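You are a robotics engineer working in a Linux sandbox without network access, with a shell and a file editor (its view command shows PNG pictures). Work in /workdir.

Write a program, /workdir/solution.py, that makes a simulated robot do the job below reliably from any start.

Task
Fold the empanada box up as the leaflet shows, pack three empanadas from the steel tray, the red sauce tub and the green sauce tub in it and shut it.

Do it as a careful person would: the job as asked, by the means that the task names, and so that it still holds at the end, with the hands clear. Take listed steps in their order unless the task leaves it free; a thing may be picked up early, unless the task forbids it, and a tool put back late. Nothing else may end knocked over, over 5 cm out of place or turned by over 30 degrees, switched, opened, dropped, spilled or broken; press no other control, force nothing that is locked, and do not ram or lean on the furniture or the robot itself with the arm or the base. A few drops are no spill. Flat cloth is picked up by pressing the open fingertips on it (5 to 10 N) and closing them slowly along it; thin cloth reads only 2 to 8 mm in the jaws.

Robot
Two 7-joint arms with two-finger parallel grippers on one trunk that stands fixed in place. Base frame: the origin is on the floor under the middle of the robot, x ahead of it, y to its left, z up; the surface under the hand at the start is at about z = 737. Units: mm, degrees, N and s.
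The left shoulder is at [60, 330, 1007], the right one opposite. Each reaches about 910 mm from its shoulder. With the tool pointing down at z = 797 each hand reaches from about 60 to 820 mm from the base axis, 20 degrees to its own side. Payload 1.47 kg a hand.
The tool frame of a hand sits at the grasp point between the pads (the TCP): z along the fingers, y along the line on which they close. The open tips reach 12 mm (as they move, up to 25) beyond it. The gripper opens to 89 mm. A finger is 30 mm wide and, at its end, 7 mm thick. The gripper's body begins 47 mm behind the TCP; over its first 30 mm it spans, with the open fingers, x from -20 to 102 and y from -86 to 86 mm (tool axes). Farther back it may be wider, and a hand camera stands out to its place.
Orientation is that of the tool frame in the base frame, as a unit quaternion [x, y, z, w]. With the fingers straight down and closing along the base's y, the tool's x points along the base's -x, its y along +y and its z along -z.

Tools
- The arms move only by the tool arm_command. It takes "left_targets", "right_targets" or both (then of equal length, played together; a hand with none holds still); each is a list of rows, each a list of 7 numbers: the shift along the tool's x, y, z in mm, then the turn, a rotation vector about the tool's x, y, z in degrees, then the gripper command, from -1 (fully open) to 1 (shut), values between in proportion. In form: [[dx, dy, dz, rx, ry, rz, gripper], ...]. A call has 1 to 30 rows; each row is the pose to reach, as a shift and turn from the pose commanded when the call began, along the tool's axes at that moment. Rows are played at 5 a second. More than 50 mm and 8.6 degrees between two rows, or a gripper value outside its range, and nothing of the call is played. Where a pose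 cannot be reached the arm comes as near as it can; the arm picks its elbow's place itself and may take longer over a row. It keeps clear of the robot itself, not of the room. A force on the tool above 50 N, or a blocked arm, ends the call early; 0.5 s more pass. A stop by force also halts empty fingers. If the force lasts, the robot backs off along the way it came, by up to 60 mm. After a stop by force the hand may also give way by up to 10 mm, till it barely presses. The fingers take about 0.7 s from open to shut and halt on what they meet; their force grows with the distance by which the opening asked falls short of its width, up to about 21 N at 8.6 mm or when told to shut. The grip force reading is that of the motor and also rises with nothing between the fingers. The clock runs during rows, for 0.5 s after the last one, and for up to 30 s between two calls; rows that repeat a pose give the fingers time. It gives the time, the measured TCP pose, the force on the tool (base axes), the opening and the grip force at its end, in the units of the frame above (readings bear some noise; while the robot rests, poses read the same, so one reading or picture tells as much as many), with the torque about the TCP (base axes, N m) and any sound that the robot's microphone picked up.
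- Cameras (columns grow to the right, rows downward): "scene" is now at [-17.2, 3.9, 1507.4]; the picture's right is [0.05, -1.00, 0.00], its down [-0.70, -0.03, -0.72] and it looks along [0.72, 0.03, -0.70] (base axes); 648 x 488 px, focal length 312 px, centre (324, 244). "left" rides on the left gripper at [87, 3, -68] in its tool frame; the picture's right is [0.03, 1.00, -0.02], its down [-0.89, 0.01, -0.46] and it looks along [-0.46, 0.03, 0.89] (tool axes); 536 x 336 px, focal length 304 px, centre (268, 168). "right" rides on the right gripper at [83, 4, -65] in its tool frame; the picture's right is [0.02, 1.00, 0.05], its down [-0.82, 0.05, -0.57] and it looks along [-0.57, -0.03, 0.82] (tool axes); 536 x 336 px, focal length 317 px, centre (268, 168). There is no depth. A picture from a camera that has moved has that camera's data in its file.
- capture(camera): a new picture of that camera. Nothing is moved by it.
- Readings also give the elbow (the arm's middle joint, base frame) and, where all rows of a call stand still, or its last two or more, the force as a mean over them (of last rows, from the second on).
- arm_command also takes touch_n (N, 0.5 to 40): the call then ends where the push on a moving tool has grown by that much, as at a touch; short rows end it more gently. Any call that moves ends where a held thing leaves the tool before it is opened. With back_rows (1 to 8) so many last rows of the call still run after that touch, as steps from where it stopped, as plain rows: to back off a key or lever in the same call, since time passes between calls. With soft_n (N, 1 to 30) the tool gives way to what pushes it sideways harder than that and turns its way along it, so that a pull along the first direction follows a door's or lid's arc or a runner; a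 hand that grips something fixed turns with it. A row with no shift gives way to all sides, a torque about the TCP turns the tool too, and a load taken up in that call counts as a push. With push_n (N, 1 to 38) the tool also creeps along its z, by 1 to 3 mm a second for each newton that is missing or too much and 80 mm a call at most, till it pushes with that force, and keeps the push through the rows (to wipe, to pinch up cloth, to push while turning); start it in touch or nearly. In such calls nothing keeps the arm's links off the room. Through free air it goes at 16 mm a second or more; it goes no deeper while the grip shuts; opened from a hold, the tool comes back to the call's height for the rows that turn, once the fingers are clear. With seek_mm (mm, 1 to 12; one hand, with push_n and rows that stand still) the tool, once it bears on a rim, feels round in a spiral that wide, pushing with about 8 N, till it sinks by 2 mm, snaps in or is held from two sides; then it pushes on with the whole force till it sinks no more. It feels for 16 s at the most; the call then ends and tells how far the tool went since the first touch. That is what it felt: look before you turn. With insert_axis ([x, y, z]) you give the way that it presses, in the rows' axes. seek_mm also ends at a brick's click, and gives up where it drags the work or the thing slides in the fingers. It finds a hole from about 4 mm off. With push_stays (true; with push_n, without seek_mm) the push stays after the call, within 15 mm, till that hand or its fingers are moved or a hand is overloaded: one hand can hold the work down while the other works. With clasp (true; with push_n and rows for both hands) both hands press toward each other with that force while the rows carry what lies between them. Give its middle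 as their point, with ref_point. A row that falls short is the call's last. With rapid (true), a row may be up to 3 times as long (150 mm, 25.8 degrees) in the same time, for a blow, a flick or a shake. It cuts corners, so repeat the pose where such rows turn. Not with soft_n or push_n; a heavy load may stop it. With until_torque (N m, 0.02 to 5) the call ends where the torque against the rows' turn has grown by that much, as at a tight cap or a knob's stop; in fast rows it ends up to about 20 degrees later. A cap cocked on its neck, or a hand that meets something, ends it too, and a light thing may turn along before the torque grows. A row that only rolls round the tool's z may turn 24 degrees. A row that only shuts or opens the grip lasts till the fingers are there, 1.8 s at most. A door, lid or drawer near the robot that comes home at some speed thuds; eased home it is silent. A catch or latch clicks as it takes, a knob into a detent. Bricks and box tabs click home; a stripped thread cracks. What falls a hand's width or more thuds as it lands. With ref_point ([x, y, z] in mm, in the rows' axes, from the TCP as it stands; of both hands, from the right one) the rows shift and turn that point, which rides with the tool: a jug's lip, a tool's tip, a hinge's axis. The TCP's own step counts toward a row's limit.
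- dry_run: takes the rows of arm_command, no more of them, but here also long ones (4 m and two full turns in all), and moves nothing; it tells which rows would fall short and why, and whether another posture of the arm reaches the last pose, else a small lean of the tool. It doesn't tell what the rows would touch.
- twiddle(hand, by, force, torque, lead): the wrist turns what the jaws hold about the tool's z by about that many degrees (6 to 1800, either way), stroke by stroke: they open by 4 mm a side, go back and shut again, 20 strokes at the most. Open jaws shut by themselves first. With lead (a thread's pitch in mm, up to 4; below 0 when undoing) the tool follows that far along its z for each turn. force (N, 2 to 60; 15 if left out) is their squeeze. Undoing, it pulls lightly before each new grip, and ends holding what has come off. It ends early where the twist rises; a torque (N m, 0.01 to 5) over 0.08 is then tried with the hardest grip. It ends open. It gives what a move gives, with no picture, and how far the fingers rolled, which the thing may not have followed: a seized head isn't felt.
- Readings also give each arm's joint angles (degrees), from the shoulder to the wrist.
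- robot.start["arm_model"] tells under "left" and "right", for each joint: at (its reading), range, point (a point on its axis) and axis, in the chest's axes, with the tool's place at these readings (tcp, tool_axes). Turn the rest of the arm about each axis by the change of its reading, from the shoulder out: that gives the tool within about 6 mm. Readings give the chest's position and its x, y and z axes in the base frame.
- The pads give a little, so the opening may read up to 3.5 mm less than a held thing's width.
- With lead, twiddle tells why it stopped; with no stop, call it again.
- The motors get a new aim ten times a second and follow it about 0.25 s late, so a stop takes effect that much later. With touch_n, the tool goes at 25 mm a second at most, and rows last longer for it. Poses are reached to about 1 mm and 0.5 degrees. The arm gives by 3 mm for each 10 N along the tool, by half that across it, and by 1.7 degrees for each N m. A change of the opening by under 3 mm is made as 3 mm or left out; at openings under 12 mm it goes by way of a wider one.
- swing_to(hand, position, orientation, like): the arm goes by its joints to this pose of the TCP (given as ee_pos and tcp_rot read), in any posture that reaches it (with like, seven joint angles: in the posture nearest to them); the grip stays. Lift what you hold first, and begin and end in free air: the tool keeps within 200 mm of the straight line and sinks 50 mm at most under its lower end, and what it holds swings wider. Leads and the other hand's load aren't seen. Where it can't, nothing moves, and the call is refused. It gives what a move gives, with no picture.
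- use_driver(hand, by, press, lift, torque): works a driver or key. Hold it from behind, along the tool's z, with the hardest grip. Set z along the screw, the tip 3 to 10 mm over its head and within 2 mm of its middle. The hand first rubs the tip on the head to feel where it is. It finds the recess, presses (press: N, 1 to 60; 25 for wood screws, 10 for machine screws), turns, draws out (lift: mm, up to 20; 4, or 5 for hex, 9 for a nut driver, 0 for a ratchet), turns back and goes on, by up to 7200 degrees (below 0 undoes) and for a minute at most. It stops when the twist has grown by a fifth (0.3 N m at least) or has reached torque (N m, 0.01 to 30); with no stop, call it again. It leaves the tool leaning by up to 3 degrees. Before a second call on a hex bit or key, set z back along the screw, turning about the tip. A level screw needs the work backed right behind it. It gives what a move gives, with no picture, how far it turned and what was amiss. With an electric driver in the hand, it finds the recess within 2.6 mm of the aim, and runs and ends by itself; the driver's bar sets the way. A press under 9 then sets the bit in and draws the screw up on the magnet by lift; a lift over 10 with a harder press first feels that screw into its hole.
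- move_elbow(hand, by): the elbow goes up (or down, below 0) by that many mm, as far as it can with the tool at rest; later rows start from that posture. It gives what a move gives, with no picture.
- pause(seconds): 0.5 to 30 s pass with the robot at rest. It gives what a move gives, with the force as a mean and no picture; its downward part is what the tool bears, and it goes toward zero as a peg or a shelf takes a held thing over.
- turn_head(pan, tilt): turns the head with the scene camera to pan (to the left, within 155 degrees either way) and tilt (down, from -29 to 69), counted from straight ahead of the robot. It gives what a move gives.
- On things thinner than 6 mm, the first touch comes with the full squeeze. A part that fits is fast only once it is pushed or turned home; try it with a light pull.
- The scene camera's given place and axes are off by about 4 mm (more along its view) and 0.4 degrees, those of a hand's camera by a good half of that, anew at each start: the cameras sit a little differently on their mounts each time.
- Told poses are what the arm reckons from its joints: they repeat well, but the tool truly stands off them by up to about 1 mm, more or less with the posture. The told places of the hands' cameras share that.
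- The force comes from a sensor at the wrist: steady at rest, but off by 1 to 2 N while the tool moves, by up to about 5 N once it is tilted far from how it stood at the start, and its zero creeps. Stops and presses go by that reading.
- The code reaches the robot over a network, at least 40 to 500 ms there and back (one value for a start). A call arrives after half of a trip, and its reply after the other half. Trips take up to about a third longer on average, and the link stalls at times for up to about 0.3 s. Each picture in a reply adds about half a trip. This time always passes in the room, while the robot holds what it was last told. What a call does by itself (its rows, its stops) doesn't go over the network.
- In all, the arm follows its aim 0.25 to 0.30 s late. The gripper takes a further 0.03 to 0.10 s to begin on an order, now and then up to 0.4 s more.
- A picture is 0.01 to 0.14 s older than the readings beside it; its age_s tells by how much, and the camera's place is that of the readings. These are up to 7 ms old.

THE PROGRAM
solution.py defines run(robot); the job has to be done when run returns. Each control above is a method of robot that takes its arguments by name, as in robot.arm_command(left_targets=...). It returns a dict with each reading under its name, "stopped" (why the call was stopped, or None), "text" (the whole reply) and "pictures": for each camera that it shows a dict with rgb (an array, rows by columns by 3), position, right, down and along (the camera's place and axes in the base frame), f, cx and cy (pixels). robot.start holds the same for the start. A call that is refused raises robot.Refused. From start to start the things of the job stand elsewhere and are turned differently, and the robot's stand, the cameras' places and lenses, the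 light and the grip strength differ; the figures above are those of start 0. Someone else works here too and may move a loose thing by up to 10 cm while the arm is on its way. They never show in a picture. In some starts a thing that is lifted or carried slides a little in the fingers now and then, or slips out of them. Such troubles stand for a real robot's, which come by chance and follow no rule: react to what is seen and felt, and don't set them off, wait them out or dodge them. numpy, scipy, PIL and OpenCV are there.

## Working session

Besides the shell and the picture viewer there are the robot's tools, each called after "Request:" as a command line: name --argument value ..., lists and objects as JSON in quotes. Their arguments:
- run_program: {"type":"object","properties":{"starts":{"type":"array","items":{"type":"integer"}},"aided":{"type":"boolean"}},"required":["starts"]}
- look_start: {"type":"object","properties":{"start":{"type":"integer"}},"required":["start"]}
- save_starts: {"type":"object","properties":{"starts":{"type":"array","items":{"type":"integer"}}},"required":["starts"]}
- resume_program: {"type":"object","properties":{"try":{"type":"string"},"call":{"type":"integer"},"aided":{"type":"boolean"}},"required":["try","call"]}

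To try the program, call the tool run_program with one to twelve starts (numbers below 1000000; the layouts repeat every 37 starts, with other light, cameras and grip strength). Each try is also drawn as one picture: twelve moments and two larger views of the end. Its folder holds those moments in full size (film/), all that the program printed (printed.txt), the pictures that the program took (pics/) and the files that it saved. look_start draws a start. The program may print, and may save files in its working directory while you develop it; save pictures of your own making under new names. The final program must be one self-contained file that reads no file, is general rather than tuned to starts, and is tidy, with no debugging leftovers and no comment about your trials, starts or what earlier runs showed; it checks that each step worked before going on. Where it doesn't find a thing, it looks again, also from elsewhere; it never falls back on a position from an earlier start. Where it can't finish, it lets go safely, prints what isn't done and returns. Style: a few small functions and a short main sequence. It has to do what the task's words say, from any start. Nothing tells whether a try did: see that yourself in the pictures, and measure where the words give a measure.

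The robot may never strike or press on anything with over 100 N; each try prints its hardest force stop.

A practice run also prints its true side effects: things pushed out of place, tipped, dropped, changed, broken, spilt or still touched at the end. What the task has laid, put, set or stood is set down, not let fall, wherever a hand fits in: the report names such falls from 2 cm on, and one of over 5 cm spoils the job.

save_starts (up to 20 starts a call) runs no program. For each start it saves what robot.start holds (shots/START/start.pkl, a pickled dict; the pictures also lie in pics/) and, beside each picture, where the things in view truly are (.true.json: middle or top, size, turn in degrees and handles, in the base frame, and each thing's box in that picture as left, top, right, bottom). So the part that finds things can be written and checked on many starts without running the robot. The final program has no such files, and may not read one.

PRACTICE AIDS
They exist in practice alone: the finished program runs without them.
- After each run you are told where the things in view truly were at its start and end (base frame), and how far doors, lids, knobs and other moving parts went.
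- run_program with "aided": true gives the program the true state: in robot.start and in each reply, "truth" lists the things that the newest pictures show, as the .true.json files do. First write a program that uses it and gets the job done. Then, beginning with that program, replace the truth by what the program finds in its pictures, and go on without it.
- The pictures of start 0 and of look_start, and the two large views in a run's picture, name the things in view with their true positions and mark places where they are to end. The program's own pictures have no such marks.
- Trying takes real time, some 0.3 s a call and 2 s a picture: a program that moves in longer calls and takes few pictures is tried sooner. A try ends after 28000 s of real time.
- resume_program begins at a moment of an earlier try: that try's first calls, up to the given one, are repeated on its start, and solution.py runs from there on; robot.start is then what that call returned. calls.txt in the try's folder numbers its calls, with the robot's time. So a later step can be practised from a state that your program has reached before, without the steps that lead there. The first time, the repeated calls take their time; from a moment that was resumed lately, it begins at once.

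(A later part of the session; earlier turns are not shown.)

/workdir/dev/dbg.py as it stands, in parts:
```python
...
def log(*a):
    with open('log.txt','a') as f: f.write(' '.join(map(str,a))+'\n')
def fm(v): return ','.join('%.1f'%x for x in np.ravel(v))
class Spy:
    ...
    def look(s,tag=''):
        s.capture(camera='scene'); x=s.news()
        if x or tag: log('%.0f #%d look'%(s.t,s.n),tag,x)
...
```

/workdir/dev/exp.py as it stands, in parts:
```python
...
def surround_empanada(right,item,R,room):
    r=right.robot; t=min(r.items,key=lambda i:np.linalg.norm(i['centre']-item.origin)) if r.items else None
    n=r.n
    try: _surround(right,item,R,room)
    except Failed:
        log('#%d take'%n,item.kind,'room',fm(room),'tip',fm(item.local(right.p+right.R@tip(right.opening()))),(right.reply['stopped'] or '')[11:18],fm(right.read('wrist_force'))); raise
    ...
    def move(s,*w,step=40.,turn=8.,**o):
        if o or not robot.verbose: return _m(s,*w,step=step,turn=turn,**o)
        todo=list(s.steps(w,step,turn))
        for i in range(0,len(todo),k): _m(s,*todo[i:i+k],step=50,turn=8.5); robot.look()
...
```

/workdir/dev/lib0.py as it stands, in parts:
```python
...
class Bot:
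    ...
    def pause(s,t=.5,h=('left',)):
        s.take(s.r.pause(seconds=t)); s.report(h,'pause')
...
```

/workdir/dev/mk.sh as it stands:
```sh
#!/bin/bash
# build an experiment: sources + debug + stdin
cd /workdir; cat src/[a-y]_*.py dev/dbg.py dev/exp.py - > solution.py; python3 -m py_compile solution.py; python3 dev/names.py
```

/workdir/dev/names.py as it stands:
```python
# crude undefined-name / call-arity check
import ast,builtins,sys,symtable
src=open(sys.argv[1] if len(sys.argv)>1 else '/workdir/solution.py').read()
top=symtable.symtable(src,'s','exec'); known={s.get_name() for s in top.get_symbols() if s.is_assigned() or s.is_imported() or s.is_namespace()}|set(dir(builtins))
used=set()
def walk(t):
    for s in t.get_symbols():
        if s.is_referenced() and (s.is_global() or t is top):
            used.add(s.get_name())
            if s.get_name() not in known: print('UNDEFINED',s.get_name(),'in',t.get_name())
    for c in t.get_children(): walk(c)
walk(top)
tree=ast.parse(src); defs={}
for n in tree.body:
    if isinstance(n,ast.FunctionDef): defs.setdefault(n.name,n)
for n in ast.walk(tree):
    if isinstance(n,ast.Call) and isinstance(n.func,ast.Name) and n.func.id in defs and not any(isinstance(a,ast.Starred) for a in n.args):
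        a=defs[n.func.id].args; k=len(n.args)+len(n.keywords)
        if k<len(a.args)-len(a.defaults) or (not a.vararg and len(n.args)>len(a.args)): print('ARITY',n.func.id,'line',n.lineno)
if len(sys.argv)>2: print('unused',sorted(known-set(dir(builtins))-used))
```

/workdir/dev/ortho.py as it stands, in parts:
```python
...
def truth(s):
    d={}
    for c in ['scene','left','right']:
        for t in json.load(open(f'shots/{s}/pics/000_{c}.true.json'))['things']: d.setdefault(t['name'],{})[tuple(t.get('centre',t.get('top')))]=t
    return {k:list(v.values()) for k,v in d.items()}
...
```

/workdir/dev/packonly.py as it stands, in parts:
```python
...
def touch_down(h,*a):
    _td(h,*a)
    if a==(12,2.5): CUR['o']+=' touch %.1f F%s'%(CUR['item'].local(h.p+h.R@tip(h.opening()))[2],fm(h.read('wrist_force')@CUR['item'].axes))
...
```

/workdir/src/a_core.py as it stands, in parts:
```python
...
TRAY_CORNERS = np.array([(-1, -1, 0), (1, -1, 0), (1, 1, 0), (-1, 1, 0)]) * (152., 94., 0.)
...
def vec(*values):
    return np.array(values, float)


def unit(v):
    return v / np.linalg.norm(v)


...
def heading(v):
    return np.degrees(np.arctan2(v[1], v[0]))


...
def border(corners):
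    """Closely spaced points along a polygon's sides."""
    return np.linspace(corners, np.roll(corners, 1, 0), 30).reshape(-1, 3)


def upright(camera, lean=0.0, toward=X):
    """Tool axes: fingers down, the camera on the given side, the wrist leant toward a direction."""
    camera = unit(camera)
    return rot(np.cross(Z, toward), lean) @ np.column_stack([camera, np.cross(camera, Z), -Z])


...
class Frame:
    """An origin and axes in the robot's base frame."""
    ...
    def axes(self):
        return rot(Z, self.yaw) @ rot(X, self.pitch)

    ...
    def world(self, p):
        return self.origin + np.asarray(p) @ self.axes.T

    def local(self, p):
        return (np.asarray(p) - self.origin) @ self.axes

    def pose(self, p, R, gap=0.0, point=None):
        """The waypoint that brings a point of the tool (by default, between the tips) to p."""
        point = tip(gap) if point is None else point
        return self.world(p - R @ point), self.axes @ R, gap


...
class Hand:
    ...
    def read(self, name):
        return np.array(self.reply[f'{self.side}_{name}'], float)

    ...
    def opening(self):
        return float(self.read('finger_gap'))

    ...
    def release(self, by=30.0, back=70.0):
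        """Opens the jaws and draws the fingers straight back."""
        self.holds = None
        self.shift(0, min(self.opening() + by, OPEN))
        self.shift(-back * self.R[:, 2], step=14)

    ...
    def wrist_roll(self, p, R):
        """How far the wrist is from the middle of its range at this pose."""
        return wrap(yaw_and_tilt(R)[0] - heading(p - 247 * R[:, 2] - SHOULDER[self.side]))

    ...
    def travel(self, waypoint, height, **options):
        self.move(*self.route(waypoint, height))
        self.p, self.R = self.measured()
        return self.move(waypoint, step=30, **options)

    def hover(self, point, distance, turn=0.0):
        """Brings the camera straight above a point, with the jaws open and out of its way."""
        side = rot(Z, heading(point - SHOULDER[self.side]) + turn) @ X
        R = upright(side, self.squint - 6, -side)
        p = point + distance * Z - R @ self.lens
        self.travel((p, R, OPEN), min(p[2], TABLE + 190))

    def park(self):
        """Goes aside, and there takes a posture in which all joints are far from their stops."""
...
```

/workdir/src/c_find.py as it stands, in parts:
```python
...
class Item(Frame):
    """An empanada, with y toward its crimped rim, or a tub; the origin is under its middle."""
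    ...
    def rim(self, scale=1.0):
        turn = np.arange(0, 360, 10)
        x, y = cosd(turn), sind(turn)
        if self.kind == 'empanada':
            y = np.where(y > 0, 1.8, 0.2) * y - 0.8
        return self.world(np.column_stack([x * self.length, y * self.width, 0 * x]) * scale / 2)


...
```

Request:
run_program --starts '[76,97,77,13,46]' --aided true

```text
start 76: the program ran to its end; ended at 1757 s after 1632 calls; force stops 0; side effects: none; picture: runs/101_start76/film.png
truly, at the start (base frame, mm): empanada box middle [558.0, 212.0, 731.0], turned 21.0 degrees; empanada middle [563.0, -126.0, 748.0], turned 109.0 degrees; empanada box inside top [558.0, 213.0, 732.0], turned 21.0 degrees; empanada middle [628.0, -108.0, 748.0], turned -67.0 degrees; empanada middle [507.0, -171.0, 748.0], turned 137.0 degrees; sauce tub middle [457.0, -228.0, 750.0], turned -146.0 degrees; sauce tub middle [433.0, -132.0, 750.0], turned 95.0 degrees; steel tray middle [535.0, -134.0, 737.0], turned -67.0 degrees; empanada box left side middle [441.0, 167.0, 731.0], turned to 0.0 degrees (shut 90.0, open 0.0); empanada box left back ear middle [397.0, 282.0, 731.0], turned to 0.0 degrees (shut 90.0, open 0.0); empanada box left front ear middle [485.0, 54.0, 731.0], turned to -0.0 degrees (shut 90.0, open 0.0); empanada box back wall middle [513.0, 329.0, 731.0], turned to -0.0 degrees (shut 90.0, open 0.0); empanada box front wall middle [604.0, 95.0, 731.0], turned to -0.0 degrees (shut 90.0, open 0.0); empanada box inner wall middle [626.0, 36.0, 731.0], turned to -0.0 degrees (shut 90.0, open 0.0); empanada box left lid wing middle [359.0, 405.0, 731.0], turned to 0.0 degrees (shut 90.0, open 0.0); empanada box wall top middle [615.0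, 65.0, 731.0], turned to -0.0 degrees (shut 90.0, open 0.0)
truly, at the end (base frame, mm): empanada box middle [558.0, 212.0, 731.0], turned 21.0 degrees; empanada middle [569.0, -128.0, 748.0], turned 104.0 degrees; empanada box inside top [558.0, 213.0, 732.0], turned 21.0 degrees; empanada middle [651.0, -103.0, 748.0], turned -72.0 degrees; empanada middle [512.0, -171.0, 748.0], turned 132.0 degrees; sauce tub middle [463.0, -225.0, 750.0], turned -146.0 degrees; sauce tub middle [439.0, -130.0, 750.0], turned 95.0 degrees; empanada box left side middle [441.0, 167.0, 731.0], turned to 0.0 degrees (shut 90.0, open 0.0); empanada box left back ear middle [397.0, 282.0, 731.0], turned to 0.0 degrees (shut 90.0, open 0.0); empanada box left front ear middle [485.0, 54.0, 731.0], turned to -0.0 degrees (shut 90.0, open 0.0); empanada box back wall middle [513.0, 329.0, 731.0], turned to -0.0 degrees (shut 90.0, open 0.0); empanada box front wall middle [604.0, 95.0, 731.0], turned to -0.0 degrees (shut 90.0, open 0.0); empanada box left lid wing middle [359.0, 405.0, 731.0], turned to 0.0 degrees (shut 90.0, open 0.0); empanada box wall top middle [615.0, 65.0, 731.0], turned to -0.0 degrees (shut 90.0, open 0.0); empanada box inner wall middle [626.0, 36.0, 731.0], turned to -0.0 degrees (shut 90.0, open 0.0); empanada box lid middle [469.0, 443.0, 731.0], turned to 0.0 degrees (shut 90.0, open 0.0)
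truly, parts that move: empanada box left side turns from 90 (shut) to 0 (open) degrees: 0 at the start, 0 to 0 on the way, 0 at the end; empanada box left back ear turns from 90 (shut) to 0 (open) degrees: 0 at the start, 0 to 0 on the way, 0 at the end; empanada box left front ear turns from 90 (shut) to 0 (open) degrees: -0 at the start, -0 to -0 on the way, -0 at the end; empanada box back wall turns from 90 (shut) to 0 (open) degrees: -0 at the start, -0 to -0 on the way, -0 at the end; empanada box front wall turns from 90 (shut) to 0 (open) degrees: -0 at the start, -0 to -0 on the way, -0 at the end; empanada box inner wall turns from 90 (shut) to 0 (open) degrees: -0 at the start, -0 to -0 on the way, -0 at the end; empanada box left lid wing turns from 90 (shut) to 0 (open) degrees: 0 at the start, 0 to 0 on the way, 0 at the end; empanada box wall top turns from 90 (shut) to 0 (open) degrees: -0 at the start, -0 to -0 on the way, -0 at the end

start 97: the program ran to its end; ended at 1754 s after 1615 calls; force stops 0; side effects: none; picture: runs/101_start97/film.png
truly, at the start (base frame, mm): empanada box middle [528.0, 209.0, 739.0], turned -33.0 degrees; empanada middle [509.0, -93.0, 756.0], turned 83.0 degrees; empanada box inside top [529.0, 210.0, 740.0], turned -33.0 degrees; empanada middle [438.0, -124.0, 756.0], turned -113.0 degrees; empanada middle [570.0, -132.0, 756.0], turned 82.0 degrees; sauce tub middle [389.0, -34.0, 756.0], turned -115.0 degrees; sauce tub middle [357.0, -127.0, 756.0], turned 52.0 degrees; steel tray middle [476.0, -109.0, 744.0], turned -101.0 degrees; empanada box left front ear middle [354.0, 176.0, 739.0], turned to -0.0 degrees (shut 90.0, open 0.0); empanada box front wall middle [459.0,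 104.0, 739.0], turned to -0.0 degrees (shut 90.0, open 0.0); empanada box left side middle [421.0, 280.0, 739.0], turned to 0.0 degrees (shut 90.0, open 0.0); empanada box wall top middle [442.0, 79.0, 739.0], turned to -0.0 degrees (shut 90.0, open 0.0); empanada box inner wall middle [426.0, 55.0, 739.0], turned to -0.0 degrees (shut 90.0, open 0.0); empanada box left back ear middle [491.0, 384.0, 739.0], turned to 0.0 degrees (shut 90.0, open 0.0); empanada box right front ear middle [566.0, 36.0, 739.0], turned to -0.0 degrees (shut 90.0, open 0.0); empanada box back wall middle [597.0, 315.0, 739.0], turned to -0.0 degrees (shut 90.0, open 0.0)
truly, at the end (base frame, mm): empanada box middle [528.0, 209.0, 739.0], turned -33.0 degrees; empanada middle [510.0, -99.0, 756.0], turned 80.0 degrees; empanada box inside top [529.0, 210.0, 740.0], turned -33.0 degrees; empanada middle [441.0, -121.0, 756.0], turned -113.0 degrees; empanada middle [589.0, -128.0, 756.0], turned 76.0 degrees; sauce tub middle [386.0, -43.0, 756.0], turned -112.0 degrees; sauce tub middle [363.0, -137.0, 756.0], turned 54.0 degrees; empanada box left front ear middle [354.0, 176.0, 739.0], turned to -0.0 degrees (shut 90.0, open 0.0); empanada box front wall middle [459.0, 104.0, 739.0], turned to -0.0 degrees (shut 90.0, open 0.0); empanada box left side middle [421.0, 280.0, 739.0], turned to 0.0 degrees (shut 90.0, open 0.0); empanada box wall top middle [442.0, 79.0, 739.0], turned to -0.0 degrees (shut 90.0, open 0.0); empanada box inner wall middle [426.0, 55.0, 739.0], turned to -0.0 degrees (shut 90.0, open 0.0); empanada box left back ear middle [491.0, 384.0, 739.0], turned to 0.0 degrees (shut 90.0, open 0.0); empanada box right front ear middle [566.0, 36.0, 739.0], turned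 to -0.0 degrees (shut 90.0, open 0.0); empanada box back wall middle [597.0, 315.0, 739.0], turned to -0.0 degrees (shut 90.0, open 0.0); empanada box right side middle [634.0, 139.0, 739.0], turned to 0.0 degrees (shut 90.0, open 0.0)
truly, parts that move: empanada box left front ear turns from 90 (shut) to 0 (open) degrees: -0 at the start, -0 to -0 on the way, -0 at the end; empanada box front wall turns from 90 (shut) to 0 (open) degrees: -0 at the start, -0 to -0 on the way, -0 at the end; empanada box left side turns from 90 (shut) to 0 (open) degrees: 0 at the start, 0 to 0 on the way, 0 at the end; empanada box wall top turns from 90 (shut) to 0 (open) degrees: -0 at the start, -0 to -0 on the way, -0 at the end; empanada box inner wall turns from 90 (shut) to 0 (open) degrees: -0 at the start, -0 to -0 on the way, -0 at the end; empanada box left back ear turns from 90 (shut) to 0 (open) degrees: 0 at the start, 0 to 0 on the way, 0 at the end; empanada box right front ear turns from 90 (shut) to 0 (open) degrees: -0 at the start, -0 to -0 on the way, -0 at the end; empanada box back wall turns from 90 (shut) to 0 (open) degrees: -0 at the start, -0 to -0 on the way, -0 at the end

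start 77: the program ran to its end; ended at 1906 s after 1611 calls; force stops 0; side effects: none; picture: runs/101_start77/film.png
truly, at the start (base frame, mm): empanada box middle [612.0, 233.0, 735.0], turned -7.0 degrees; empanada middle [523.0, -111.0, 753.0], turned -6.0 degrees; empanada box inside top [612.0, 235.0, 736.0], turned -7.0 degrees; empanada middle [506.0, -247.0, 753.0], turned 175.0 degrees; empanada middle [529.0, -177.0, 753.0], turned -175.0 degrees; sauce tub middle [587.0, -59.0, 753.0], turned -43.0 degrees; sauce tub middle [502.0, -42.0, 753.0], turned 96.0 degrees; steel tray middle [522.0, -155.0, 739.0], turned 172.0 degrees; empanada box left front ear middle [453.0, 125.0, 735.0], turned to -0.0 degrees (shut 90.0, open 0.0); empanada box left side middle [469.0, 252.0, 735.0], turned to 0.0 degrees (shut 90.0, open 0.0); empanada box front wall middle [596.0, 108.0, 735.0], turned to -0.0 degrees (shut 90.0, open 0.0); empanada box inner wall middle [588.0, 47.0, 735.0], turned to -0.0 degrees (shut 90.0, open 0.0); empanada box wall top middle [592.0, 77.0, 735.0], turned to -0.0 degrees (shut 90.0, open 0.0); empanada box left back ear middle [486.0, 376.0, 735.0], turned to 0.0 degrees (shut 90.0, open 0.0); empanada box back wall middle [628.0, 359.0, 735.0], turned to -0.0 degrees (shut 90.0, open 0.0)
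truly, at the end (base frame, mm): empanada box middle [612.0, 233.0, 735.0], turned -7.0 degrees; empanada middle [520.0, -110.0, 753.0], turned -9.0 degrees; empanada box inside top [612.0, 235.0, 736.0], turned -7.0 degrees; empanada middle [510.0, -263.0, 753.0], turned 170.0 degrees; empanada middle [532.0, -183.0, 753.0], turned -176.0 degrees; sauce tub middle [582.0, -57.0, 753.0], turned -40.0 degrees; sauce tub middle [497.0, -48.0, 753.0], turned 97.0 degrees; empanada box left front ear middle [453.0, 125.0, 735.0], turned to -0.0 degrees (shut 90.0, open 0.0); empanada box left side middle [469.0, 252.0, 735.0], turned to 0.0 degrees (shut 90.0, open 0.0); empanada box front wall middle [596.0, 108.0, 735.0], turned to -0.0 degrees (shut 90.0, open 0.0); empanada box wall top middle [592.0, 77.0, 735.0], turned to -0.0 degrees (shut 90.0, open 0.0); empanada box inner wall middle [588.0, 47.0, 735.0], turned to -0.0 degrees (shut 90.0, open 0.0); empanada box left back ear middle [486.0, 376.0, 735.0], turned to 0.0 degrees (shut 90.0, open 0.0); empanada box back wall middle [628.0, 359.0, 735.0], turned to -0.0 degrees (shut 90.0, open 0.0)
truly, parts that move: empanada box left front ear turns from 90 (shut) to 0 (open) degrees: -0 at the start, -0 to -0 on the way, -0 at the end; empanada box left side turns from 90 (shut) to 0 (open) degrees: 0 at the start, 0 to 0 on the way, 0 at the end; empanada box front wall turns from 90 (shut) to 0 (open) degrees: -0 at the start, -0 to -0 on the way, -0 at the end; empanada box inner wall turns from 90 (shut) to 0 (open) degrees: -0 at the start, -0 to -0 on the way, -0 at the end; empanada box wall top turns from 90 (shut) to 0 (open) degrees: -0 at the start, -0 to -0 on the way, -0 at the end; empanada box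 left back ear turns from 90 (shut) to 0 (open) degrees: 0 at the start, 0 to 0 on the way, 0 at the end; empanada box back wall turns from 90 (shut) to 0 (open) degrees: -0 at the start, -0 to -0 on the way, -0 at the end; empanada box right front ear turns from 90 (shut) to 0 (open) degrees: -0 at the start, -0 to -0 on the way, -0 at the end

start 13: the program ran to its end; ended at 12 s after 7 calls; force stops 0; side effects: none; picture: runs/101_start13/film.png
truly, at the start (base frame, mm): empanada box middle [588.0, 263.0, 733.0], turned 13.0 degrees; empanada middle [600.0, -169.0, 750.0], turned 43.0 degrees; empanada box inside top [588.0, 265.0, 734.0], turned 13.0 degrees; empanada middle [516.0, -65.0, 750.0], turned 44.0 degrees; empanada middle [567.0, -107.0, 750.0], turned 43.0 degrees; sauce tub middle [671.0, -198.0, 752.0], turned 99.0 degrees; sauce tub middle [607.0, -253.0, 752.0], turned 167.0 degrees; empanada box front wall middle [617.0, 141.0, 733.0], turned to -0.0 degrees (shut 90.0, open 0.0); empanada box left side middle [454.0, 231.0, 733.0], turned to 0.0 degrees (shut 90.0, open 0.0); empanada box wall top middle [623.0, 114.0, 733.0], turned to -0.0 degrees (shut 90.0, open 0.0); empanada box left front ear middle [484.0, 107.0, 733.0], turned to -0.0 degrees (shut 90.0, open 0.0); empanada box inner wall middle [630.0, 87.0, 733.0], turned to -0.0 degrees (shut 90.0, open 0.0); empanada box back wall middle [559.0, 386.0, 733.0], turned to -0.0 degrees (shut 90.0, open 0.0); empanada box right side middle [722.0, 295.0, 733.0], turned to 0.0 degrees (shut 90.0, open 0.0); empanada box right front ear middle [752.0, 170.0, 733.0], turned to -0.0 degrees (shut 90.0, open 0.0); empanada box left back ear middle [425.0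, 353.0, 733.0], turned to 0.0 degrees (shut 90.0, open 0.0)
truly, at the end (base frame, mm): empanada box middle [588.0, 263.0, 733.0], turned 13.0 degrees; empanada middle [600.0, -169.0, 750.0], turned 43.0 degrees; empanada box inside top [588.0, 265.0, 734.0], turned 13.0 degrees; empanada middle [516.0, -65.0, 750.0], turned 44.0 degrees; empanada middle [567.0, -107.0, 750.0], turned 43.0 degrees; sauce tub middle [671.0, -198.0, 752.0], turned 99.0 degrees; sauce tub middle [607.0, -253.0, 752.0], turned 167.0 degrees; empanada box front wall middle [617.0, 141.0, 733.0], turned to -0.0 degrees (shut 90.0, open 0.0); empanada box left side middle [454.0, 231.0, 733.0], turned to 0.0 degrees (shut 90.0, open 0.0); empanada box wall top middle [623.0, 114.0, 733.0], turned to -0.0 degrees (shut 90.0, open 0.0); empanada box left front ear middle [484.0, 107.0, 733.0], turned to -0.0 degrees (shut 90.0, open 0.0); empanada box inner wall middle [630.0, 87.0, 733.0], turned to -0.0 degrees (shut 90.0, open 0.0); empanada box back wall middle [559.0, 386.0, 733.0], turned to -0.0 degrees (shut 90.0, open 0.0); empanada box right side middle [722.0, 295.0, 733.0], turned to 0.0 degrees (shut 90.0, open 0.0); empanada box right front ear middle [752.0, 170.0, 733.0], turned to -0.0 degrees (shut 90.0, open 0.0); empanada box left back ear middle [425.0, 353.0, 733.0], turned to 0.0 degrees (shut 90.0, open 0.0)
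truly, parts that move: empanada box front wall turns from 90 (shut) to 0 (open) degrees: -0 at the start, -0 to -0 on the way, -0 at the end; empanada box left side turns from 90 (shut) to 0 (open) degrees: 0 at the start, 0 to 0 on the way, 0 at the end; empanada box wall top turns from 90 (shut) to 0 (open) degrees: -0 at the start, -0 to -0 on the way, -0 at the end; empanada box left front ear turns from 90 (shut) to 0 (open) degrees: -0 at the start, -0 to -0 on the way, -0 at the end; empanada box inner wall turns from 90 (shut) to 0 (open) degrees: -0 at the start, -0 to -0 on the way, -0 at the end; empanada box back wall turns from 90 (shut) to 0 (open) degrees: -0 at the start, -0 to -0 on the way, -0 at the end; empanada box right side turns from 90 (shut) to 0 (open) degrees: 0 at the start, 0 to 0 on the way, 0 at the end; empanada box right front ear turns from 90 (shut) to 0 (open) degrees: -0 at the start, -0 to -0 on the way, -0 at the end

start 46: the program ran to its end; ended at 1271 s after 1060 calls; force stops 0; side effects: eb empanada1 broken; picture: runs/101_start46/film.png
truly, at the start (base frame, mm): empanada box middle [463.0, 118.0, 749.0], turned 13.0 degrees; empanada middle [510.0, -246.0, 767.0], turned -75.0 degrees; empanada box inside top [463.0, 119.0, 750.0], turned 13.0 degrees; empanada middle [360.0, -240.0, 767.0], turned 115.0 degrees; empanada middle [439.0, -236.0, 767.0], turned -89.0 degrees; sauce tub middle [556.0, -195.0, 768.0], turned -93.0 degrees; sauce tub middle [587.0, -260.0, 768.0], turned -104.0 degrees; steel tray middle [468.0, -244.0, 754.0], turned 93.0 degrees; empanada box back wall middle [434.0, 245.0, 749.0], turned to -0.0 degrees (shut 90.0, open 0.0); empanada box left side middle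 [331.0, 87.0, 749.0], turned to 0.0 degrees (shut 90.0, open 0.0); empanada box front wall middle [493.0, -10.0, 749.0], turned to -0.0 degrees (shut 90.0, open 0.0); empanada box right side middle [595.0, 148.0, 749.0], turned to 0.0 degrees (shut 90.0, open 0.0); empanada box left back ear middle [302.0, 213.0, 749.0], turned to 0.0 degrees (shut 90.0, open 0.0); empanada box wall top middle [500.0, -40.0, 749.0], turned to -0.0 degrees (shut 90.0, open 0.0); empanada box left front ear middle [361.0, -40.0, 749.0], turned to -0.0 degrees (shut 90.0, open 0.0); empanada box right back ear middle [566.0, 274.0, 749.0], turned to 0.0 degrees (shut 90.0, open 0.0)
truly, at the end (base frame, mm): empanada box middle [463.0, 118.0, 749.0], turned 13.0 degrees; empanada middle [510.0, -245.0, 767.0], turned -82.0 degrees; empanada box inside top [463.0, 119.0, 750.0], turned 13.0 degrees; empanada middle [348.0, -248.0, 767.0], turned 115.0 degrees; empanada middle [438.0, -233.0, 767.0], turned -94.0 degrees; sauce tub middle [555.0, -195.0, 768.0], turned -93.0 degrees; sauce tub middle [586.0, -260.0, 768.0], turned -104.0 degrees; empanada box back wall middle [434.0, 245.0, 749.0], turned to -0.0 degrees (shut 90.0, open 0.0); empanada box left side middle [331.0, 87.0, 749.0], turned to 0.0 degrees (shut 90.0, open 0.0); empanada box front wall middle [493.0, -10.0, 749.0], turned to -0.0 degrees (shut 90.0, open 0.0); empanada box right side middle [595.0, 148.0, 749.0], turned to 0.0 degrees (shut 90.0, open 0.0); empanada box left back ear middle [302.0, 213.0, 749.0], turned to 0.0 degrees (shut 90.0, open 0.0); empanada box wall top middle [500.0, -40.0, 749.0], turned to -0.0 degrees (shut 90.0, open 0.0); empanada box left front ear middle [361.0, -40.0, 749.0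], turned to -0.0 degrees (shut 90.0, open 0.0); empanada box right back ear middle [566.0, 274.0, 749.0], turned to 0.0 degrees (shut 90.0, open 0.0); empanada box inner wall middle [507.0, -70.0, 749.0], turned to -0.0 degrees (shut 90.0, open 0.0)
truly, parts that move: empanada box back wall turns from 90 (shut) to 0 (open) degrees: -0 at the start, -0 to -0 on the way, -0 at the end; empanada box left side turns from 90 (shut) to 0 (open) degrees: 0 at the start, 0 to 0 on the way, 0 at the end; empanada box front wall turns from 90 (shut) to 0 (open) degrees: -0 at the start, -0 to -0 on the way, -0 at the end; empanada box right side turns from 90 (shut) to 0 (open) degrees: 0 at the start, 0 to 0 on the way, 0 at the end; empanada box left back ear turns from 90 (shut) to 0 (open) degrees: 0 at the start, 0 to 0 on the way, 0 at the end; empanada box wall top turns from 90 (shut) to 0 (open) degrees: -0 at the start, -0 to -0 on the way, -0 at the end; empanada box left front ear turns from 90 (shut) to 0 (open) degrees: -0 at the start, -0 to -0 on the way, -0 at the end; empanada box right back ear turns from 90 (shut) to 0 (open) degrees: 0 at the start, 0 to 0 on the way, 0 at the end
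```

```bash
cd /workdir && head -20 runs/101*/log.txt | grep -v "look\|pinches\|^$" | cut -c1-230
```

```text
==> runs/101_start13/log.txt <==
#4 FAIL main:1569 KeyError('steel tray')
left [573. 229. 995.] J [ 125.  -40.  -92.   98.  -41.   82. -141.] F [0. 0. 0.]
right [ 387. -560. 1117.] J [-109.   62.  128.  102.  -51.  116.   47.] F [ 0.2 -0.4  0. ]
==> runs/101_start46/log.txt <==
#7 take empanada room 0.4,52.4 tip 0.7,14.0,9.0 row 2 ( -0.5,0.1,0.7
Alight a finger did not get down beside the empanada
#18 take empanada room 12.9,52.4 tip -0.0,3.1,8.6 row 2 ( -0.3,0.1,0.4
Alight a finger did not get down beside the empanada
#29 take empanada room 13.3,52.4 tip 0.1,3.8,8.8 row 2 ( -2.2,-1.2,4.7
Alight a finger did not get down beside the empanada
Dlight L [10] w -2.1,-4.1,-4.4,-4.5,-4.4,-4.1,-4.1,-3.9,-3.8,-3.8,-3.5,-3.5,-3.5,-3.1,-2.8 
   F 5.2,1.6,0.7,0.3,0.1,0.1,0.0,0.2,0.2,0.1,0.2,0.1,0.1,0.1,0.1
Dstrong L [15, 16, 29, 38, 45, 52, 60, 65, 75, 76, 79, 80, 83, 90, 91, 95, 99, 104, 105, 106, 107, 110, 111, 112, 113, 115, 116, 118, 119] w -2.1,-3.6,-5.9,-6.3,-6.8,-7.1,-7.4,-7.7,-8.4,-8.5,-9.0,-9.5,-9.9,-10.2,-10.4 
   F 5.5,3.8,0.8,1.3,1.3,0.9,0.8,1.1,0.9,1.3,1.2,1.0,1.1,1.3,1.5
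==> runs/101_start76/log.txt <==
Dstrong L [] w -1.6,-2.2,-2.3,-2.1,-2.3,-2.0,-2.0,-2.0,-1.5,-1.6,-1.9,-2.3,-2.5,-2.5,-2.9 
   F 4.7,4.8,5.4,6.3,6.8,7.7,8.3,8.8,10.2,10.6,10.7,10.7,11.0,11.9,12.2
#502 take empanada room 0.0,52.4 tip -0.2,18.3,14.0 row 5 ( -1.5,0.2,2.7
Alight a finger did not get down beside the empanada
#511 take empanada room 5.0,52.4 tip -0.2,12.0,15.0 row 4 ( -0.7,0.1,1.5
Alight a finger did not get down beside the empanada
Alight L [] w 1.1,1.2,1.3,1.1,1.3,1.4,1.4,1.5,1.6,1.5,1.7,1.6,1.5,1.7,1.7 
   F 4.3,3.9,4.2,3.3,3.3,3.1,2.6,2.8,2.4,2.2,2.2,2.3,2.1,1.7,1.3
Dlight L [25, 27] w -1.5,-1.7,-2.2,-3.5,-3.7,-3.5,-3.4,-3.3,-3.2,-2.8,-2.5,-2.5,-2.2,-2.1,-2.0 
   F 4.7,4.4,3.7,1.0,0.8,0.5,0.4,0.2,0.1,0.2,0.2,0.1,0.3,0.1,0.2
==> runs/101_start77/log.txt <==
Dlight L [] w 1.6,1.1,1.3,1.3,1.2,1.2,1.3,1.3,1.2,1.2,1.3,1.3,1.4,1.5,1.4 
   F 4.9,3.2,3.0,2.3,2.4,2.4,2.4,1.9,1.5,1.3,0.9,1.1,0.8,0.6,0.3
Dstrong L [] w -1.4,-2.3,-2.1,-2.2,-2.0,-2.2,-2.3,-2.1,-2.0,-1.8,-1.6,-1.4,-1.4,-1.8,-1.8 
   F 4.4,4.2,4.9,5.2,6.2,7.1,7.3,7.9,8.7,9.7,10.6,11.4,11.8,11.6,12.2
Alight L [] w -1.3,-2.2,-3.7,-3.6,-3.4,-3.3,-3.4,-3.3,-3.2,-2.7,-2.7,-2.4,-2.1,-2.1,-2.1 
   F 4.3,2.5,0.5,0.3,0.2,0.2,0.1,0.2,0.1,0.1,0.1,0.1,0.1,0.1,0.1
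==> runs/101_start97/log.txt <==
Dstrong L [] w -1.2,-1.6,-1.6,-1.6,-1.5,-1.6,-1.5,-1.3,-0.9,-0.8,-0.7,-0.5,-0.3,-0.1,-0.0 
   F 4.7,4.9,5.4,6.2,7.2,7.8,8.3,9.1,10.4,11.2,11.8,12.4,13.8,14.2,14.5
Alight L [] w 1.9,1.5,1.7,1.6,1.6,1.5,1.5,1.4,1.7,1.6,1.7,1.7,1.7,1.9,2.0 
   F 5.4,3.9,3.8,3.6,3.0,2.5,2.6,2.5,2.8,1.9,1.7,1.4,1.4,1.2,0.9
Dlight L [10, 17, 19, 21] w -1.1,-2.4,-2.8,-3.2,-3.1,-3.0,-3.0,-2.9,-2.7,-2.4,-2.4,-2.4,-2.4,-1.2,-1.2 
   F 4.4,2.8,1.7,0.7,0.6,0.1,0.1,0.2,0.0,0.1,0.1,0.1,0.1,0.1,0.1
```

```bash
cd /workdir && cat > dev/denttest.py <<'E'
def main(robot,rig):
    h=rig.right; rig.left.park(); h.park(); robot.look(); rng=np.random.default_rng(1)
    L=[0]; note=robot.note
    def count(*a): L[0]+=1
    robot.note=count
    homes=[vec(*t['centre']) for t in robot.items if t['name']=='empanada']
    tubs=np.mean([t['centre'] for t in robot.items if t['name']!='empanada'],0); dump=vec(*robot.truth['box']['centre'])
    shift=int(homes[0][0])%3
    homes=sorted(homes,key=lambda p:np.linalg.norm(p-tubs)); u=unit(homes[-1]-homes[0])
    tray=Frame(homes[-1]-97*u,heading(u))
    for i,home in enumerate(homes):
      under=(7,8.5,10)[(i+shift)%3]
      for again in range(3):
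       try:
        o=[]; ev=[]
        h.hover(home,260); robot.capture(camera='right')
        its=[Item('empanada' if t['name']=='empanada' else 'red tub',vec(*t['centre'][:2],t['foot_top_z'][0]),t['yaw'],t['size'][0]+4*(t['name']=='empanada'),t['size'][1]+.3) for t in robot.items]
        f=min(its,key=lambda u:np.linalg.norm(u.origin-home))
        x,y,_=f.local(np.vstack([u.rim(1 if u.kind=='empanada' else 1.27) for u in its if u is not f]+[border(tray.world(0.8*TRAY_CORNERS))])).T
        room=[max((way * y)[(abs(x) < 19) & (way * y > 0)].min(initial=80) - f.width / 2, 0) for way in (-1, 1)]
        R=min((upright(X),upright(-X)),key=lambda R:abs(h.wrist_roll(*f.pose(0,R)[:2])))
        surround_empanada(h,f,R,room); p0,R0=h.p,h.R; w=f.width
        for k in range(120):
            h.move((p0+f.axes@vec(rng.uniform(-3,3),rng.uniform(-1,1),rng.uniform(-.5,1)),R0,w+8))
            L[0]=0; gap=w-under+rng.uniform(-.5,.5); h.move((h.p, h.R, gap), (h.p, h.R, gap))
            if L[0]: ev.append(k)
            h.reply=robot.pause(seconds=1)
            o.append((h.opening()+.33*h.read('grip_force')-f.width,h.read('grip_force'),h.read('wrist_force')[2]))
            if k<119: h.shift(0,w+8)
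        o=np.array(o)
        log(under,'L',ev[:8],'w',fm(o[:,0].reshape(-1,12).mean(1)),'F %.1f %.1f max %.1f Fz %.1f'%(o[:4,1].mean(),o[:,1].mean(),o[:,1].max(),o[:,2].max()))
        h.travel((dump+vec(0,120*(i-1),45),h.R,h.gap),850); h.touch_down(40,2); h.release(8,50); break
       except Failed as e: log(under,e); h.release(0,50)
    robot.pinches=[]
    h.park()
E
dev/mk.sh < dev/denttest.py
```

```text
(no output)
```

Request:
run_program --starts '[46,14,38,19,41]' --aided true

```text
start 46: the program ran to its end; ended at 2154 s after 1501 calls; force stops 0; side effects: none; picture: runs/102_start46/film.png
truly, at the start (base frame, mm): empanada box middle [463.0, 118.0, 749.0], turned 13.0 degrees; empanada middle [510.0, -246.0, 767.0], turned -75.0 degrees; empanada box inside top [463.0, 119.0, 750.0], turned 13.0 degrees; empanada middle [360.0, -240.0, 767.0], turned 115.0 degrees; empanada middle [439.0, -236.0, 767.0], turned -89.0 degrees; sauce tub middle [556.0, -195.0, 768.0], turned -93.0 degrees; sauce tub middle [587.0, -260.0, 768.0], turned -104.0 degrees; steel tray middle [468.0, -244.0, 754.0], turned 93.0 degrees; empanada box back wall middle [434.0, 245.0, 749.0], turned to -0.0 degrees (shut 90.0, open 0.0); empanada box left side middle [331.0, 87.0, 749.0], turned to 0.0 degrees (shut 90.0, open 0.0); empanada box front wall middle [493.0, -10.0, 749.0], turned to -0.0 degrees (shut 90.0, open 0.0); empanada box right side middle [595.0, 148.0, 749.0], turned to 0.0 degrees (shut 90.0, open 0.0); empanada box left back ear middle [302.0, 213.0, 749.0], turned to 0.0 degrees (shut 90.0, open 0.0); empanada box wall top middle [500.0, -40.0, 749.0], turned to -0.0 degrees (shut 90.0, open 0.0); empanada box left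 front ear middle [361.0, -40.0, 749.0], turned to -0.0 degrees (shut 90.0, open 0.0); empanada box right back ear middle [566.0, 274.0, 749.0], turned to 0.0 degrees (shut 90.0, open 0.0)
truly, at the end (base frame, mm): empanada box middle [463.0, 118.0, 749.0], turned 13.0 degrees; empanada middle [459.0, 12.0, 765.0], turned -80.0 degrees; empanada box inside top [463.0, 119.0, 750.0], turned 13.0 degrees; empanada middle [463.0, 130.0, 765.0], turned -94.0 degrees; empanada middle [468.0, 229.0, 765.0], turned 110.0 degrees; sauce tub middle [557.0, -195.0, 768.0], turned -93.0 degrees; sauce tub middle [588.0, -259.0, 768.0], turned -104.0 degrees; empanada box lid flap middle [377.0, 490.0, 749.0], turned to -0.0 degrees (shut 90.0, open 0.0); empanada box lid middle [405.0, 370.0, 749.0], turned to -0.0 degrees (shut 90.0, open 0.0); empanada box right lid wing middle [527.0, 402.0, 749.0], turned to 0.0 degrees (shut 90.0, open 0.0); empanada box left lid wing middle [280.0, 345.0, 749.0], turned to 0.0 degrees (shut 90.0, open 0.0)
truly, parts that move: empanada box back wall turns from 90 (shut) to 0 (open) degrees: -0 at the start, -0 to -0 on the way, 0 at the end; empanada box left side turns from 90 (shut) to 0 (open) degrees: 0 at the start, 0 to 0 on the way, 0 at the end; empanada box front wall turns from 90 (shut) to 0 (open) degrees: -0 at the start, -0 to -0 on the way, -0 at the end; empanada box right side turns from 90 (shut) to 0 (open) degrees: 0 at the start, 0 to 0 on the way, 0 at the end; empanada box left back ear turns from 90 (shut) to 0 (open) degrees: 0 at the start, 0 to 0 on the way, 0 at the end; empanada box wall top turns from 90 (shut) to 0 (open) degrees: -0 at the start, -0 to -0 on the way, 0 at the end; empanada box left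 front ear turns from 90 (shut) to 0 (open) degrees: -0 at the start, -0 to -0 on the way, 0 at the end; empanada box right back ear turns from 90 (shut) to 0 (open) degrees: 0 at the start, 0 to 0 on the way, 0 at the end

start 14: the program ran to its end; ended at 2280 s after 1497 calls; force stops 0; side effects: none; picture: runs/102_start14/film.png
truly, at the start (base frame, mm): empanada box middle [463.0, 44.0, 744.0], turned 20.0 degrees; empanada middle [504.0, -318.0, 761.0], turned -108.0 degrees; empanada box inside top [463.0, 45.0, 745.0], turned 20.0 degrees; empanada middle [561.0, -390.0, 761.0], turned -125.0 degrees; empanada middle [439.0, -283.0, 761.0], turned -121.0 degrees; sauce tub middle [373.0, -239.0, 761.0], turned -168.0 degrees; sauce tub middle [352.0, -328.0, 761.0], turned 146.0 degrees; empanada box front wall middle [504.0, -66.0, 744.0], turned to -0.0 degrees (shut 90.0, open 0.0); empanada box wall top middle [514.0, -92.0, 744.0], turned to -0.0 degrees (shut 90.0, open 0.0); empanada box left side middle [332.0, -5.0, 744.0], turned to 0.0 degrees (shut 90.0, open 0.0); empanada box back wall middle [422.0, 154.0, 744.0], turned to -0.0 degrees (shut 90.0, open 0.0); empanada box right side middle [595.0, 93.0, 744.0], turned to 0.0 degrees (shut 90.0, open 0.0); empanada box inner wall middle [523.0, -117.0, 744.0], turned to -0.0 degrees (shut 90.0, open 0.0); empanada box left front ear middle [375.0, -118.0, 744.0], turned to -0.0 degrees (shut 90.0, open 0.0); steel tray middle [470.0, -324.0, 749.0], turned -117.0 degrees; empanada box right front ear middle [637.0, -21.0, 744.0], turned to -0.0 degrees (shut 90.0, open 0.0)
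truly, at the end (base frame, mm): empanada box middle [463.0, 44.0, 744.0], turned 20.0 degrees; empanada middle [468.0, -68.0, 759.0], turned -126.0 degrees; empanada box inside top [463.0, 45.0, 745.0], turned 20.0 degrees; empanada middle [467.0, 54.0, 759.0], turned -113.0 degrees; empanada middle [472.0, 178.0, 759.0], turned -130.0 degrees; sauce tub middle [373.0, -239.0, 761.0], turned -168.0 degrees; sauce tub middle [352.0, -327.0, 761.0], turned 146.0 degrees; empanada box lid flap middle [344.0, 363.0, 744.0], turned to 0.0 degrees (shut 90.0, open 0.0); steel tray middle [471.0, -323.0, 749.0], turned -117.0 degrees
truly, parts that move: empanada box front wall turns from 90 (shut) to 0 (open) degrees: -0 at the start, -0 to -0 on the way, -0 at the end; empanada box wall top turns from 90 (shut) to 0 (open) degrees: -0 at the start, -0 to -0 on the way, 0 at the end; empanada box left side turns from 90 (shut) to 0 (open) degrees: 0 at the start, 0 to 0 on the way, 0 at the end; empanada box back wall turns from 90 (shut) to 0 (open) degrees: -0 at the start, -0 to -0 on the way, 0 at the end; empanada box right side turns from 90 (shut) to 0 (open) degrees: 0 at the start, 0 to 0 on the way, 0 at the end; empanada box inner wall turns from 90 (shut) to 0 (open) degrees: -0 at the start, -0 to -0 on the way, -0 at the end; empanada box left front ear turns from 90 (shut) to 0 (open) degrees: -0 at the start, -0 to -0 on the way, 0 at the end; empanada box right front ear turns from 90 (shut) to 0 (open) degrees: -0 at the start, -0 to -0 on the way, 0 at the end

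start 38: the program ran to its end; ended at 2468 s after 1499 calls; force stops 0; side effects: eb empanada0 is still touched; picture: runs/102_start38/film.png
truly, at the start (base frame, mm): empanada box middle [519.0, 191.0, 740.0], turned -44.0 degrees; empanada middle [506.0, -228.0, 758.0], turned 58.0 degrees; empanada box inside top [520.0, 192.0, 741.0], turned -44.0 degrees; empanada middle [398.0, -142.0, 758.0], turned 60.0 degrees; empanada middle [438.0, -202.0, 758.0], turned 51.0 degrees; sauce tub middle [597.0, -226.0, 757.0], turned -89.0 degrees; sauce tub middle [534.0, -298.0, 757.0], turned 111.0 degrees; empanada box front wall middle [429.0, 99.0, 740.0], turned to -0.0 degrees (shut 90.0, open 0.0); empanada box wall top middle [408.0, 77.0, 740.0], turned to -0.0 degrees (shut 90.0, open 0.0); empanada box inner wall middle [386.0, 56.0, 740.0], turned to -0.0 degrees (shut 90.0, open 0.0); steel tray middle [475.0, -204.0, 745.0], turned 56.0 degrees; empanada box right front ear middle [525.0, 7.0, 740.0], turned to -0.0 degrees (shut 90.0, open 0.0); empanada box right side middle [614.0, 98.0, 740.0], turned to 0.0 degrees (shut 90.0, open 0.0); empanada box left front ear middle [335.0, 193.0, 740.0], turned to -0.0 degrees (shut 90.0, open 0.0); empanada box left side middle [424.0, 284.0, 740.0], turned to 0.0 degrees (shut 90.0, open 0.0); empanada box back wall middle [609.0, 283.0, 740.0], turned to -0.0 degrees (shut 90.0, open 0.0)
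truly, at the end (base frame, mm): empanada box middle [519.0, 191.0, 740.0], turned -44.0 degrees; empanada middle [511.0, 61.0, 756.0], turned 53.0 degrees; empanada box inside top [520.0, 192.0, 741.0], turned -44.0 degrees; empanada middle [514.0, 189.0, 756.0], turned 46.0 degrees; empanada middle [497.0, 223.0, 861.0], turned 55.0 degrees; sauce tub middle [598.0, -229.0, 757.0], turned -89.0 degrees; sauce tub middle [535.0, -301.0, 757.0], turned 111.0 degrees; empanada box left side middle [424.0, 284.0, 740.0], turned to 0.0 degrees (shut 90.0, open 0.0); empanada box back wall middle [609.0, 283.0, 740.0], turned to 0.0 degrees (shut 90.0, open 0.0); empanada box left back ear middle [513.0, 375.0, 740.0], turned to 0.0 degrees (shut 90.0, open 0.0); empanada box front wall middle [429.0, 99.0, 740.0], turned to 0.0 degrees (shut 90.0, open 0.0); empanada box left front ear middle [335.0, 193.0, 740.0], turned to 0.0 degrees (shut 90.0, open 0.0); empanada box right side middle [614.0, 98.0, 740.0], turned to 0.0 degrees (shut 90.0, open 0.0); empanada box wall top middle [408.0, 77.0, 740.0], turned to 0.0 degrees (shut 90.0, open 0.0); empanada box right back ear middle [703.0, 189.0, 740.0], turned to 0.0 degrees (shut 90.0, open 0.0); empanada box inner wall middle [386.0, 56.0, 740.0], turned to -0.0 degrees (shut 90.0, open 0.0)
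truly, parts that move: empanada box front wall turns from 90 (shut) to 0 (open) degrees: -0 at the start, -0 to -0 on the way, 0 at the end; empanada box wall top turns from 90 (shut) to 0 (open) degrees: -0 at the start, -0 to -0 on the way, 0 at the end; empanada box inner wall turns from 90 (shut) to 0 (open) degrees: -0 at the start, -0 to -0 on the way, -0 at the end; empanada box right front ear turns from 90 (shut) to 0 (open) degrees: -0 at the start, -0 to -0 on the way, 0 at the end; empanada box right side turns from 90 (shut) to 0 (open) degrees: 0 at the start, 0 to 0 on the way, 0 at the end; empanada box left front ear turns from 90 (shut) to 0 (open) degrees: -0 at the start, -0 to -0 on the way, 0 at the end; empanada box left side turns from 90 (shut) to 0 (open) degrees: 0 at the start, 0 to 0 on the way, 0 at the end; empanada box back wall turns from 90 (shut) to 0 (open) degrees: -0 at the start, -0 to -0 on the way, 0 at the end

start 19: the program ran to its end; ended at 2205 s after 1499 calls; force stops 0; side effects: eb empanada0 was dropped, not set down; empanada was let fall 8 cm into its place; picture: runs/102_start19/film.png
truly, at the start (base frame, mm): empanada box middle [400.0, 228.0, 738.0], turned -4.0 degrees; empanada middle [372.0, -198.0, 756.0], turned 91.0 degrees; empanada box inside top [400.0, 229.0, 739.0], turned -4.0 degrees; empanada middle [303.0, -181.0, 756.0], turned 107.0 degrees; empanada middle [440.0, -194.0, 756.0], turned 97.0 degrees; sauce tub middle [513.0, -206.0, 757.0], turned 139.0 degrees; sauce tub middle [502.0, -125.0, 757.0], turned 49.0 degrees; empanada box front wall middle [392.0, 108.0, 738.0], turned to -0.0 degrees (shut 90.0, open 0.0); empanada box wall top middle [389.0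, 77.0, 738.0], turned to -0.0 degrees (shut 90.0, open 0.0); empanada box right front ear middle [534.0, 99.0, 738.0], turned to -0.0 degrees (shut 90.0, open 0.0); empanada box inner wall middle [387.0, 46.0, 738.0], turned to -0.0 degrees (shut 90.0, open 0.0); empanada box right side middle [543.0, 218.0, 738.0], turned to 0.0 degrees (shut 90.0, open 0.0); steel tray middle [402.0, -195.0, 743.0], turned 95.0 degrees; empanada box left front ear middle [249.0, 119.0, 738.0], turned to -0.0 degrees (shut 90.0, open 0.0); empanada box left side middle [257.0, 238.0, 738.0], turned to 0.0 degrees (shut 90.0, open 0.0); empanada box back wall middle [409.0, 348.0, 738.0], turned to -0.0 degrees (shut 90.0, open 0.0)
truly, at the end (base frame, mm): empanada box middle [400.0, 228.0, 738.0], turned -4.0 degrees; empanada middle [401.0, 98.0, 754.0], turned 92.0 degrees; empanada box inside top [400.0, 229.0, 739.0], turned -4.0 degrees; empanada middle [404.0, 211.0, 754.0], turned 80.0 degrees; empanada middle [402.0, 311.0, 754.0], turned 90.0 degrees; sauce tub middle [515.0, -206.0, 757.0], turned 139.0 degrees; empanada box back wall middle [409.0, 348.0, 739.0], turned to 0.0 degrees (shut 90.0, open 0.0); empanada box left back ear middle [266.0, 356.0, 739.0], turned to 0.0 degrees (shut 90.0, open 0.0); empanada box left side middle [257.0, 238.0, 739.0], turned to 0.0 degrees (shut 90.0, open 0.0); empanada box right back ear middle [551.0, 335.0, 739.0], turned to 0.0 degrees (shut 90.0, open 0.0); empanada box lid middle [417.0, 464.0, 739.0], turned to -0.0 degrees (shut 90.0, open 0.0); empanada box right side middle [543.0, 218.0, 739.0], turned to 0.0 degrees (shut 90.0, open 0.0); empanada box front wall middle [392.0, 108.0, 738.0], turned to -0.0 degrees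 (shut 90.0, open 0.0); empanada box left lid wing middle [284.0, 477.0, 739.0], turned to 0.0 degrees (shut 90.0, open 0.0); empanada box right lid wing middle [551.0, 458.0, 739.0], turned to 0.0 degrees (shut 90.0, open 0.0); empanada box wall top middle [389.0, 77.0, 738.0], turned to 0.0 degrees (shut 90.0, open 0.0)
truly, parts that move: empanada box front wall turns from 90 (shut) to 0 (open) degrees: -0 at the start, -0 to -0 on the way, -0 at the end; empanada box wall top turns from 90 (shut) to 0 (open) degrees: -0 at the start, -0 to -0 on the way, 0 at the end; empanada box right front ear turns from 90 (shut) to 0 (open) degrees: -0 at the start, -0 to -0 on the way, 0 at the end; empanada box inner wall turns from 90 (shut) to 0 (open) degrees: -0 at the start, -0 to -0 on the way, 0 at the end; empanada box right side turns from 90 (shut) to 0 (open) degrees: 0 at the start, 0 to 0 on the way, 0 at the end; empanada box left front ear turns from 90 (shut) to 0 (open) degrees: -0 at the start, -0 to -0 on the way, 0 at the end; empanada box left side turns from 90 (shut) to 0 (open) degrees: 0 at the start, 0 to 0 on the way, 0 at the end; empanada box back wall turns from 90 (shut) to 0 (open) degrees: -0 at the start, -0 to -0 on the way, 0 at the end

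start 41: the program ran to its end; ended at 2377 s after 1506 calls; force stops 0; side effects: eb empanada0 is still touched; picture: runs/102_start41/film.png
truly, at the start (base frame, mm): empanada box middle [496.0, 170.0, 746.0], turned -10.0 degrees; empanada middle [517.0, -135.0, 763.0], turned -102.0 degrees; empanada box inside top [496.0, 172.0, 747.0], turned -10.0 degrees; empanada middle [393.0, -104.0, 763.0], turned -98.0 degrees; empanada middle [455.0, -118.0, 763.0], turned 75.0 degrees; sauce tub middle [589.0, -95.0, 765.0], turned 5.0 degrees; sauce tub middle [559.0, -194.0, 765.0], turned -63.0 degrees; steel tray middle [483.0, -124.0, 750.0], turned 79.0 degrees; empanada box left side middle [373.0, 192.0, 746.0], turned to 0.0 degrees (shut 90.0, open 0.0); empanada box front wall middle [475.0, 45.0, 746.0], turned to -0.0 degrees (shut 90.0, open 0.0); empanada box left front ear middle [352.0, 66.0, 746.0], turned to -0.0 degrees (shut 90.0, open 0.0); empanada box wall top middle [470.0, 18.0, 746.0], turned to -0.0 degrees (shut 90.0, open 0.0); empanada box back wall middle [518.0, 296.0, 746.0], turned to -0.0 degrees (shut 90.0, open 0.0); empanada box left back ear middle [395.0, 316.0, 746.0], turned to 0.0 degrees (shut 90.0, open 0.0); empanada box inner wall middle [465.0, -9.0, 746.0], turned to -0.0 degrees (shut 90.0, open 0.0); empanada box right front ear middle [598.0, 24.0, 746.0], turned to -0.0 degrees (shut 90.0, open 0.0)
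truly, at the end (base frame, mm): empanada box middle [496.0, 170.0, 746.0], turned -10.0 degrees; empanada middle [498.0, 59.0, 762.0], turned -107.0 degrees; empanada box inside top [496.0, 172.0, 747.0], turned -10.0 degrees; empanada middle [496.0, 165.0, 762.0], turned 69.0 degrees; empanada middle [485.0, 258.0, 869.0], turned -103.0 degrees; sauce tub middle [559.0, -194.0, 765.0], turned -63.0 degrees; empanada box back wall middle [518.0, 296.0, 746.0], turned to 0.0 degrees (shut 90.0, open 0.0); empanada box left back ear middle [395.0, 316.0, 746.0], turned to 0.0 degrees (shut 90.0, open 0.0); empanada box left side middle [373.0, 192.0, 746.0], turned to 0.0 degrees (shut 90.0, open 0.0); empanada box right back ear middle [641.0, 274.0, 746.0], turned to 0.0 degrees (shut 90.0, open 0.0); empanada box right side middle [620.0, 149.0, 746.0], turned to 0.0 degrees (shut 90.0, open 0.0); empanada box lid middle [539.0, 417.0, 746.0], turned to -0.0 degrees (shut 90.0, open 0.0); empanada box front wall middle [475.0, 45.0, 746.0], turned to -0.0 degrees (shut 90.0, open 0.0); empanada box left lid wing middle [425.0, 441.0, 746.0], turned to -0.0 degrees (shut 90.0, open 0.0); empanada box left front ear middle [352.0, 66.0, 746.0], turned to 0.0 degrees (shut 90.0, open 0.0); empanada box wall top middle [470.0, 18.0, 746.0], turned to 0.0 degrees (shut 90.0, open 0.0)
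truly, parts that move: empanada box left side turns from 90 (shut) to 0 (open) degrees: 0 at the start, 0 to 0 on the way, 0 at the end; empanada box front wall turns from 90 (shut) to 0 (open) degrees: -0 at the start, -0 to -0 on the way, -0 at the end; empanada box left front ear turns from 90 (shut) to 0 (open) degrees: -0 at the start, -0 to -0 on the way, 0 at the end; empanada box wall top turns from 90 (shut) to 0 (open) degrees: -0 at the start, -0 to -0 on the way, 0 at the end; empanada box back wall turns from 90 (shut) to 0 (open) degrees: -0 at the start, -0 to -0 on the way, 0 at the end; empanada box left back ear turns from 90 (shut) to 0 (open) degrees: 0 at the start, 0 to 0 on the way, 0 at the end; empanada box inner wall turns from 90 (shut) to 0 (open) degrees: -0 at the start, -0 to -0 on the way, -0 at the end; empanada box right front ear turns from 90 (shut) to 0 (open) degrees: -0 at the start, -0 to -0 on the way, 0 at the end
```

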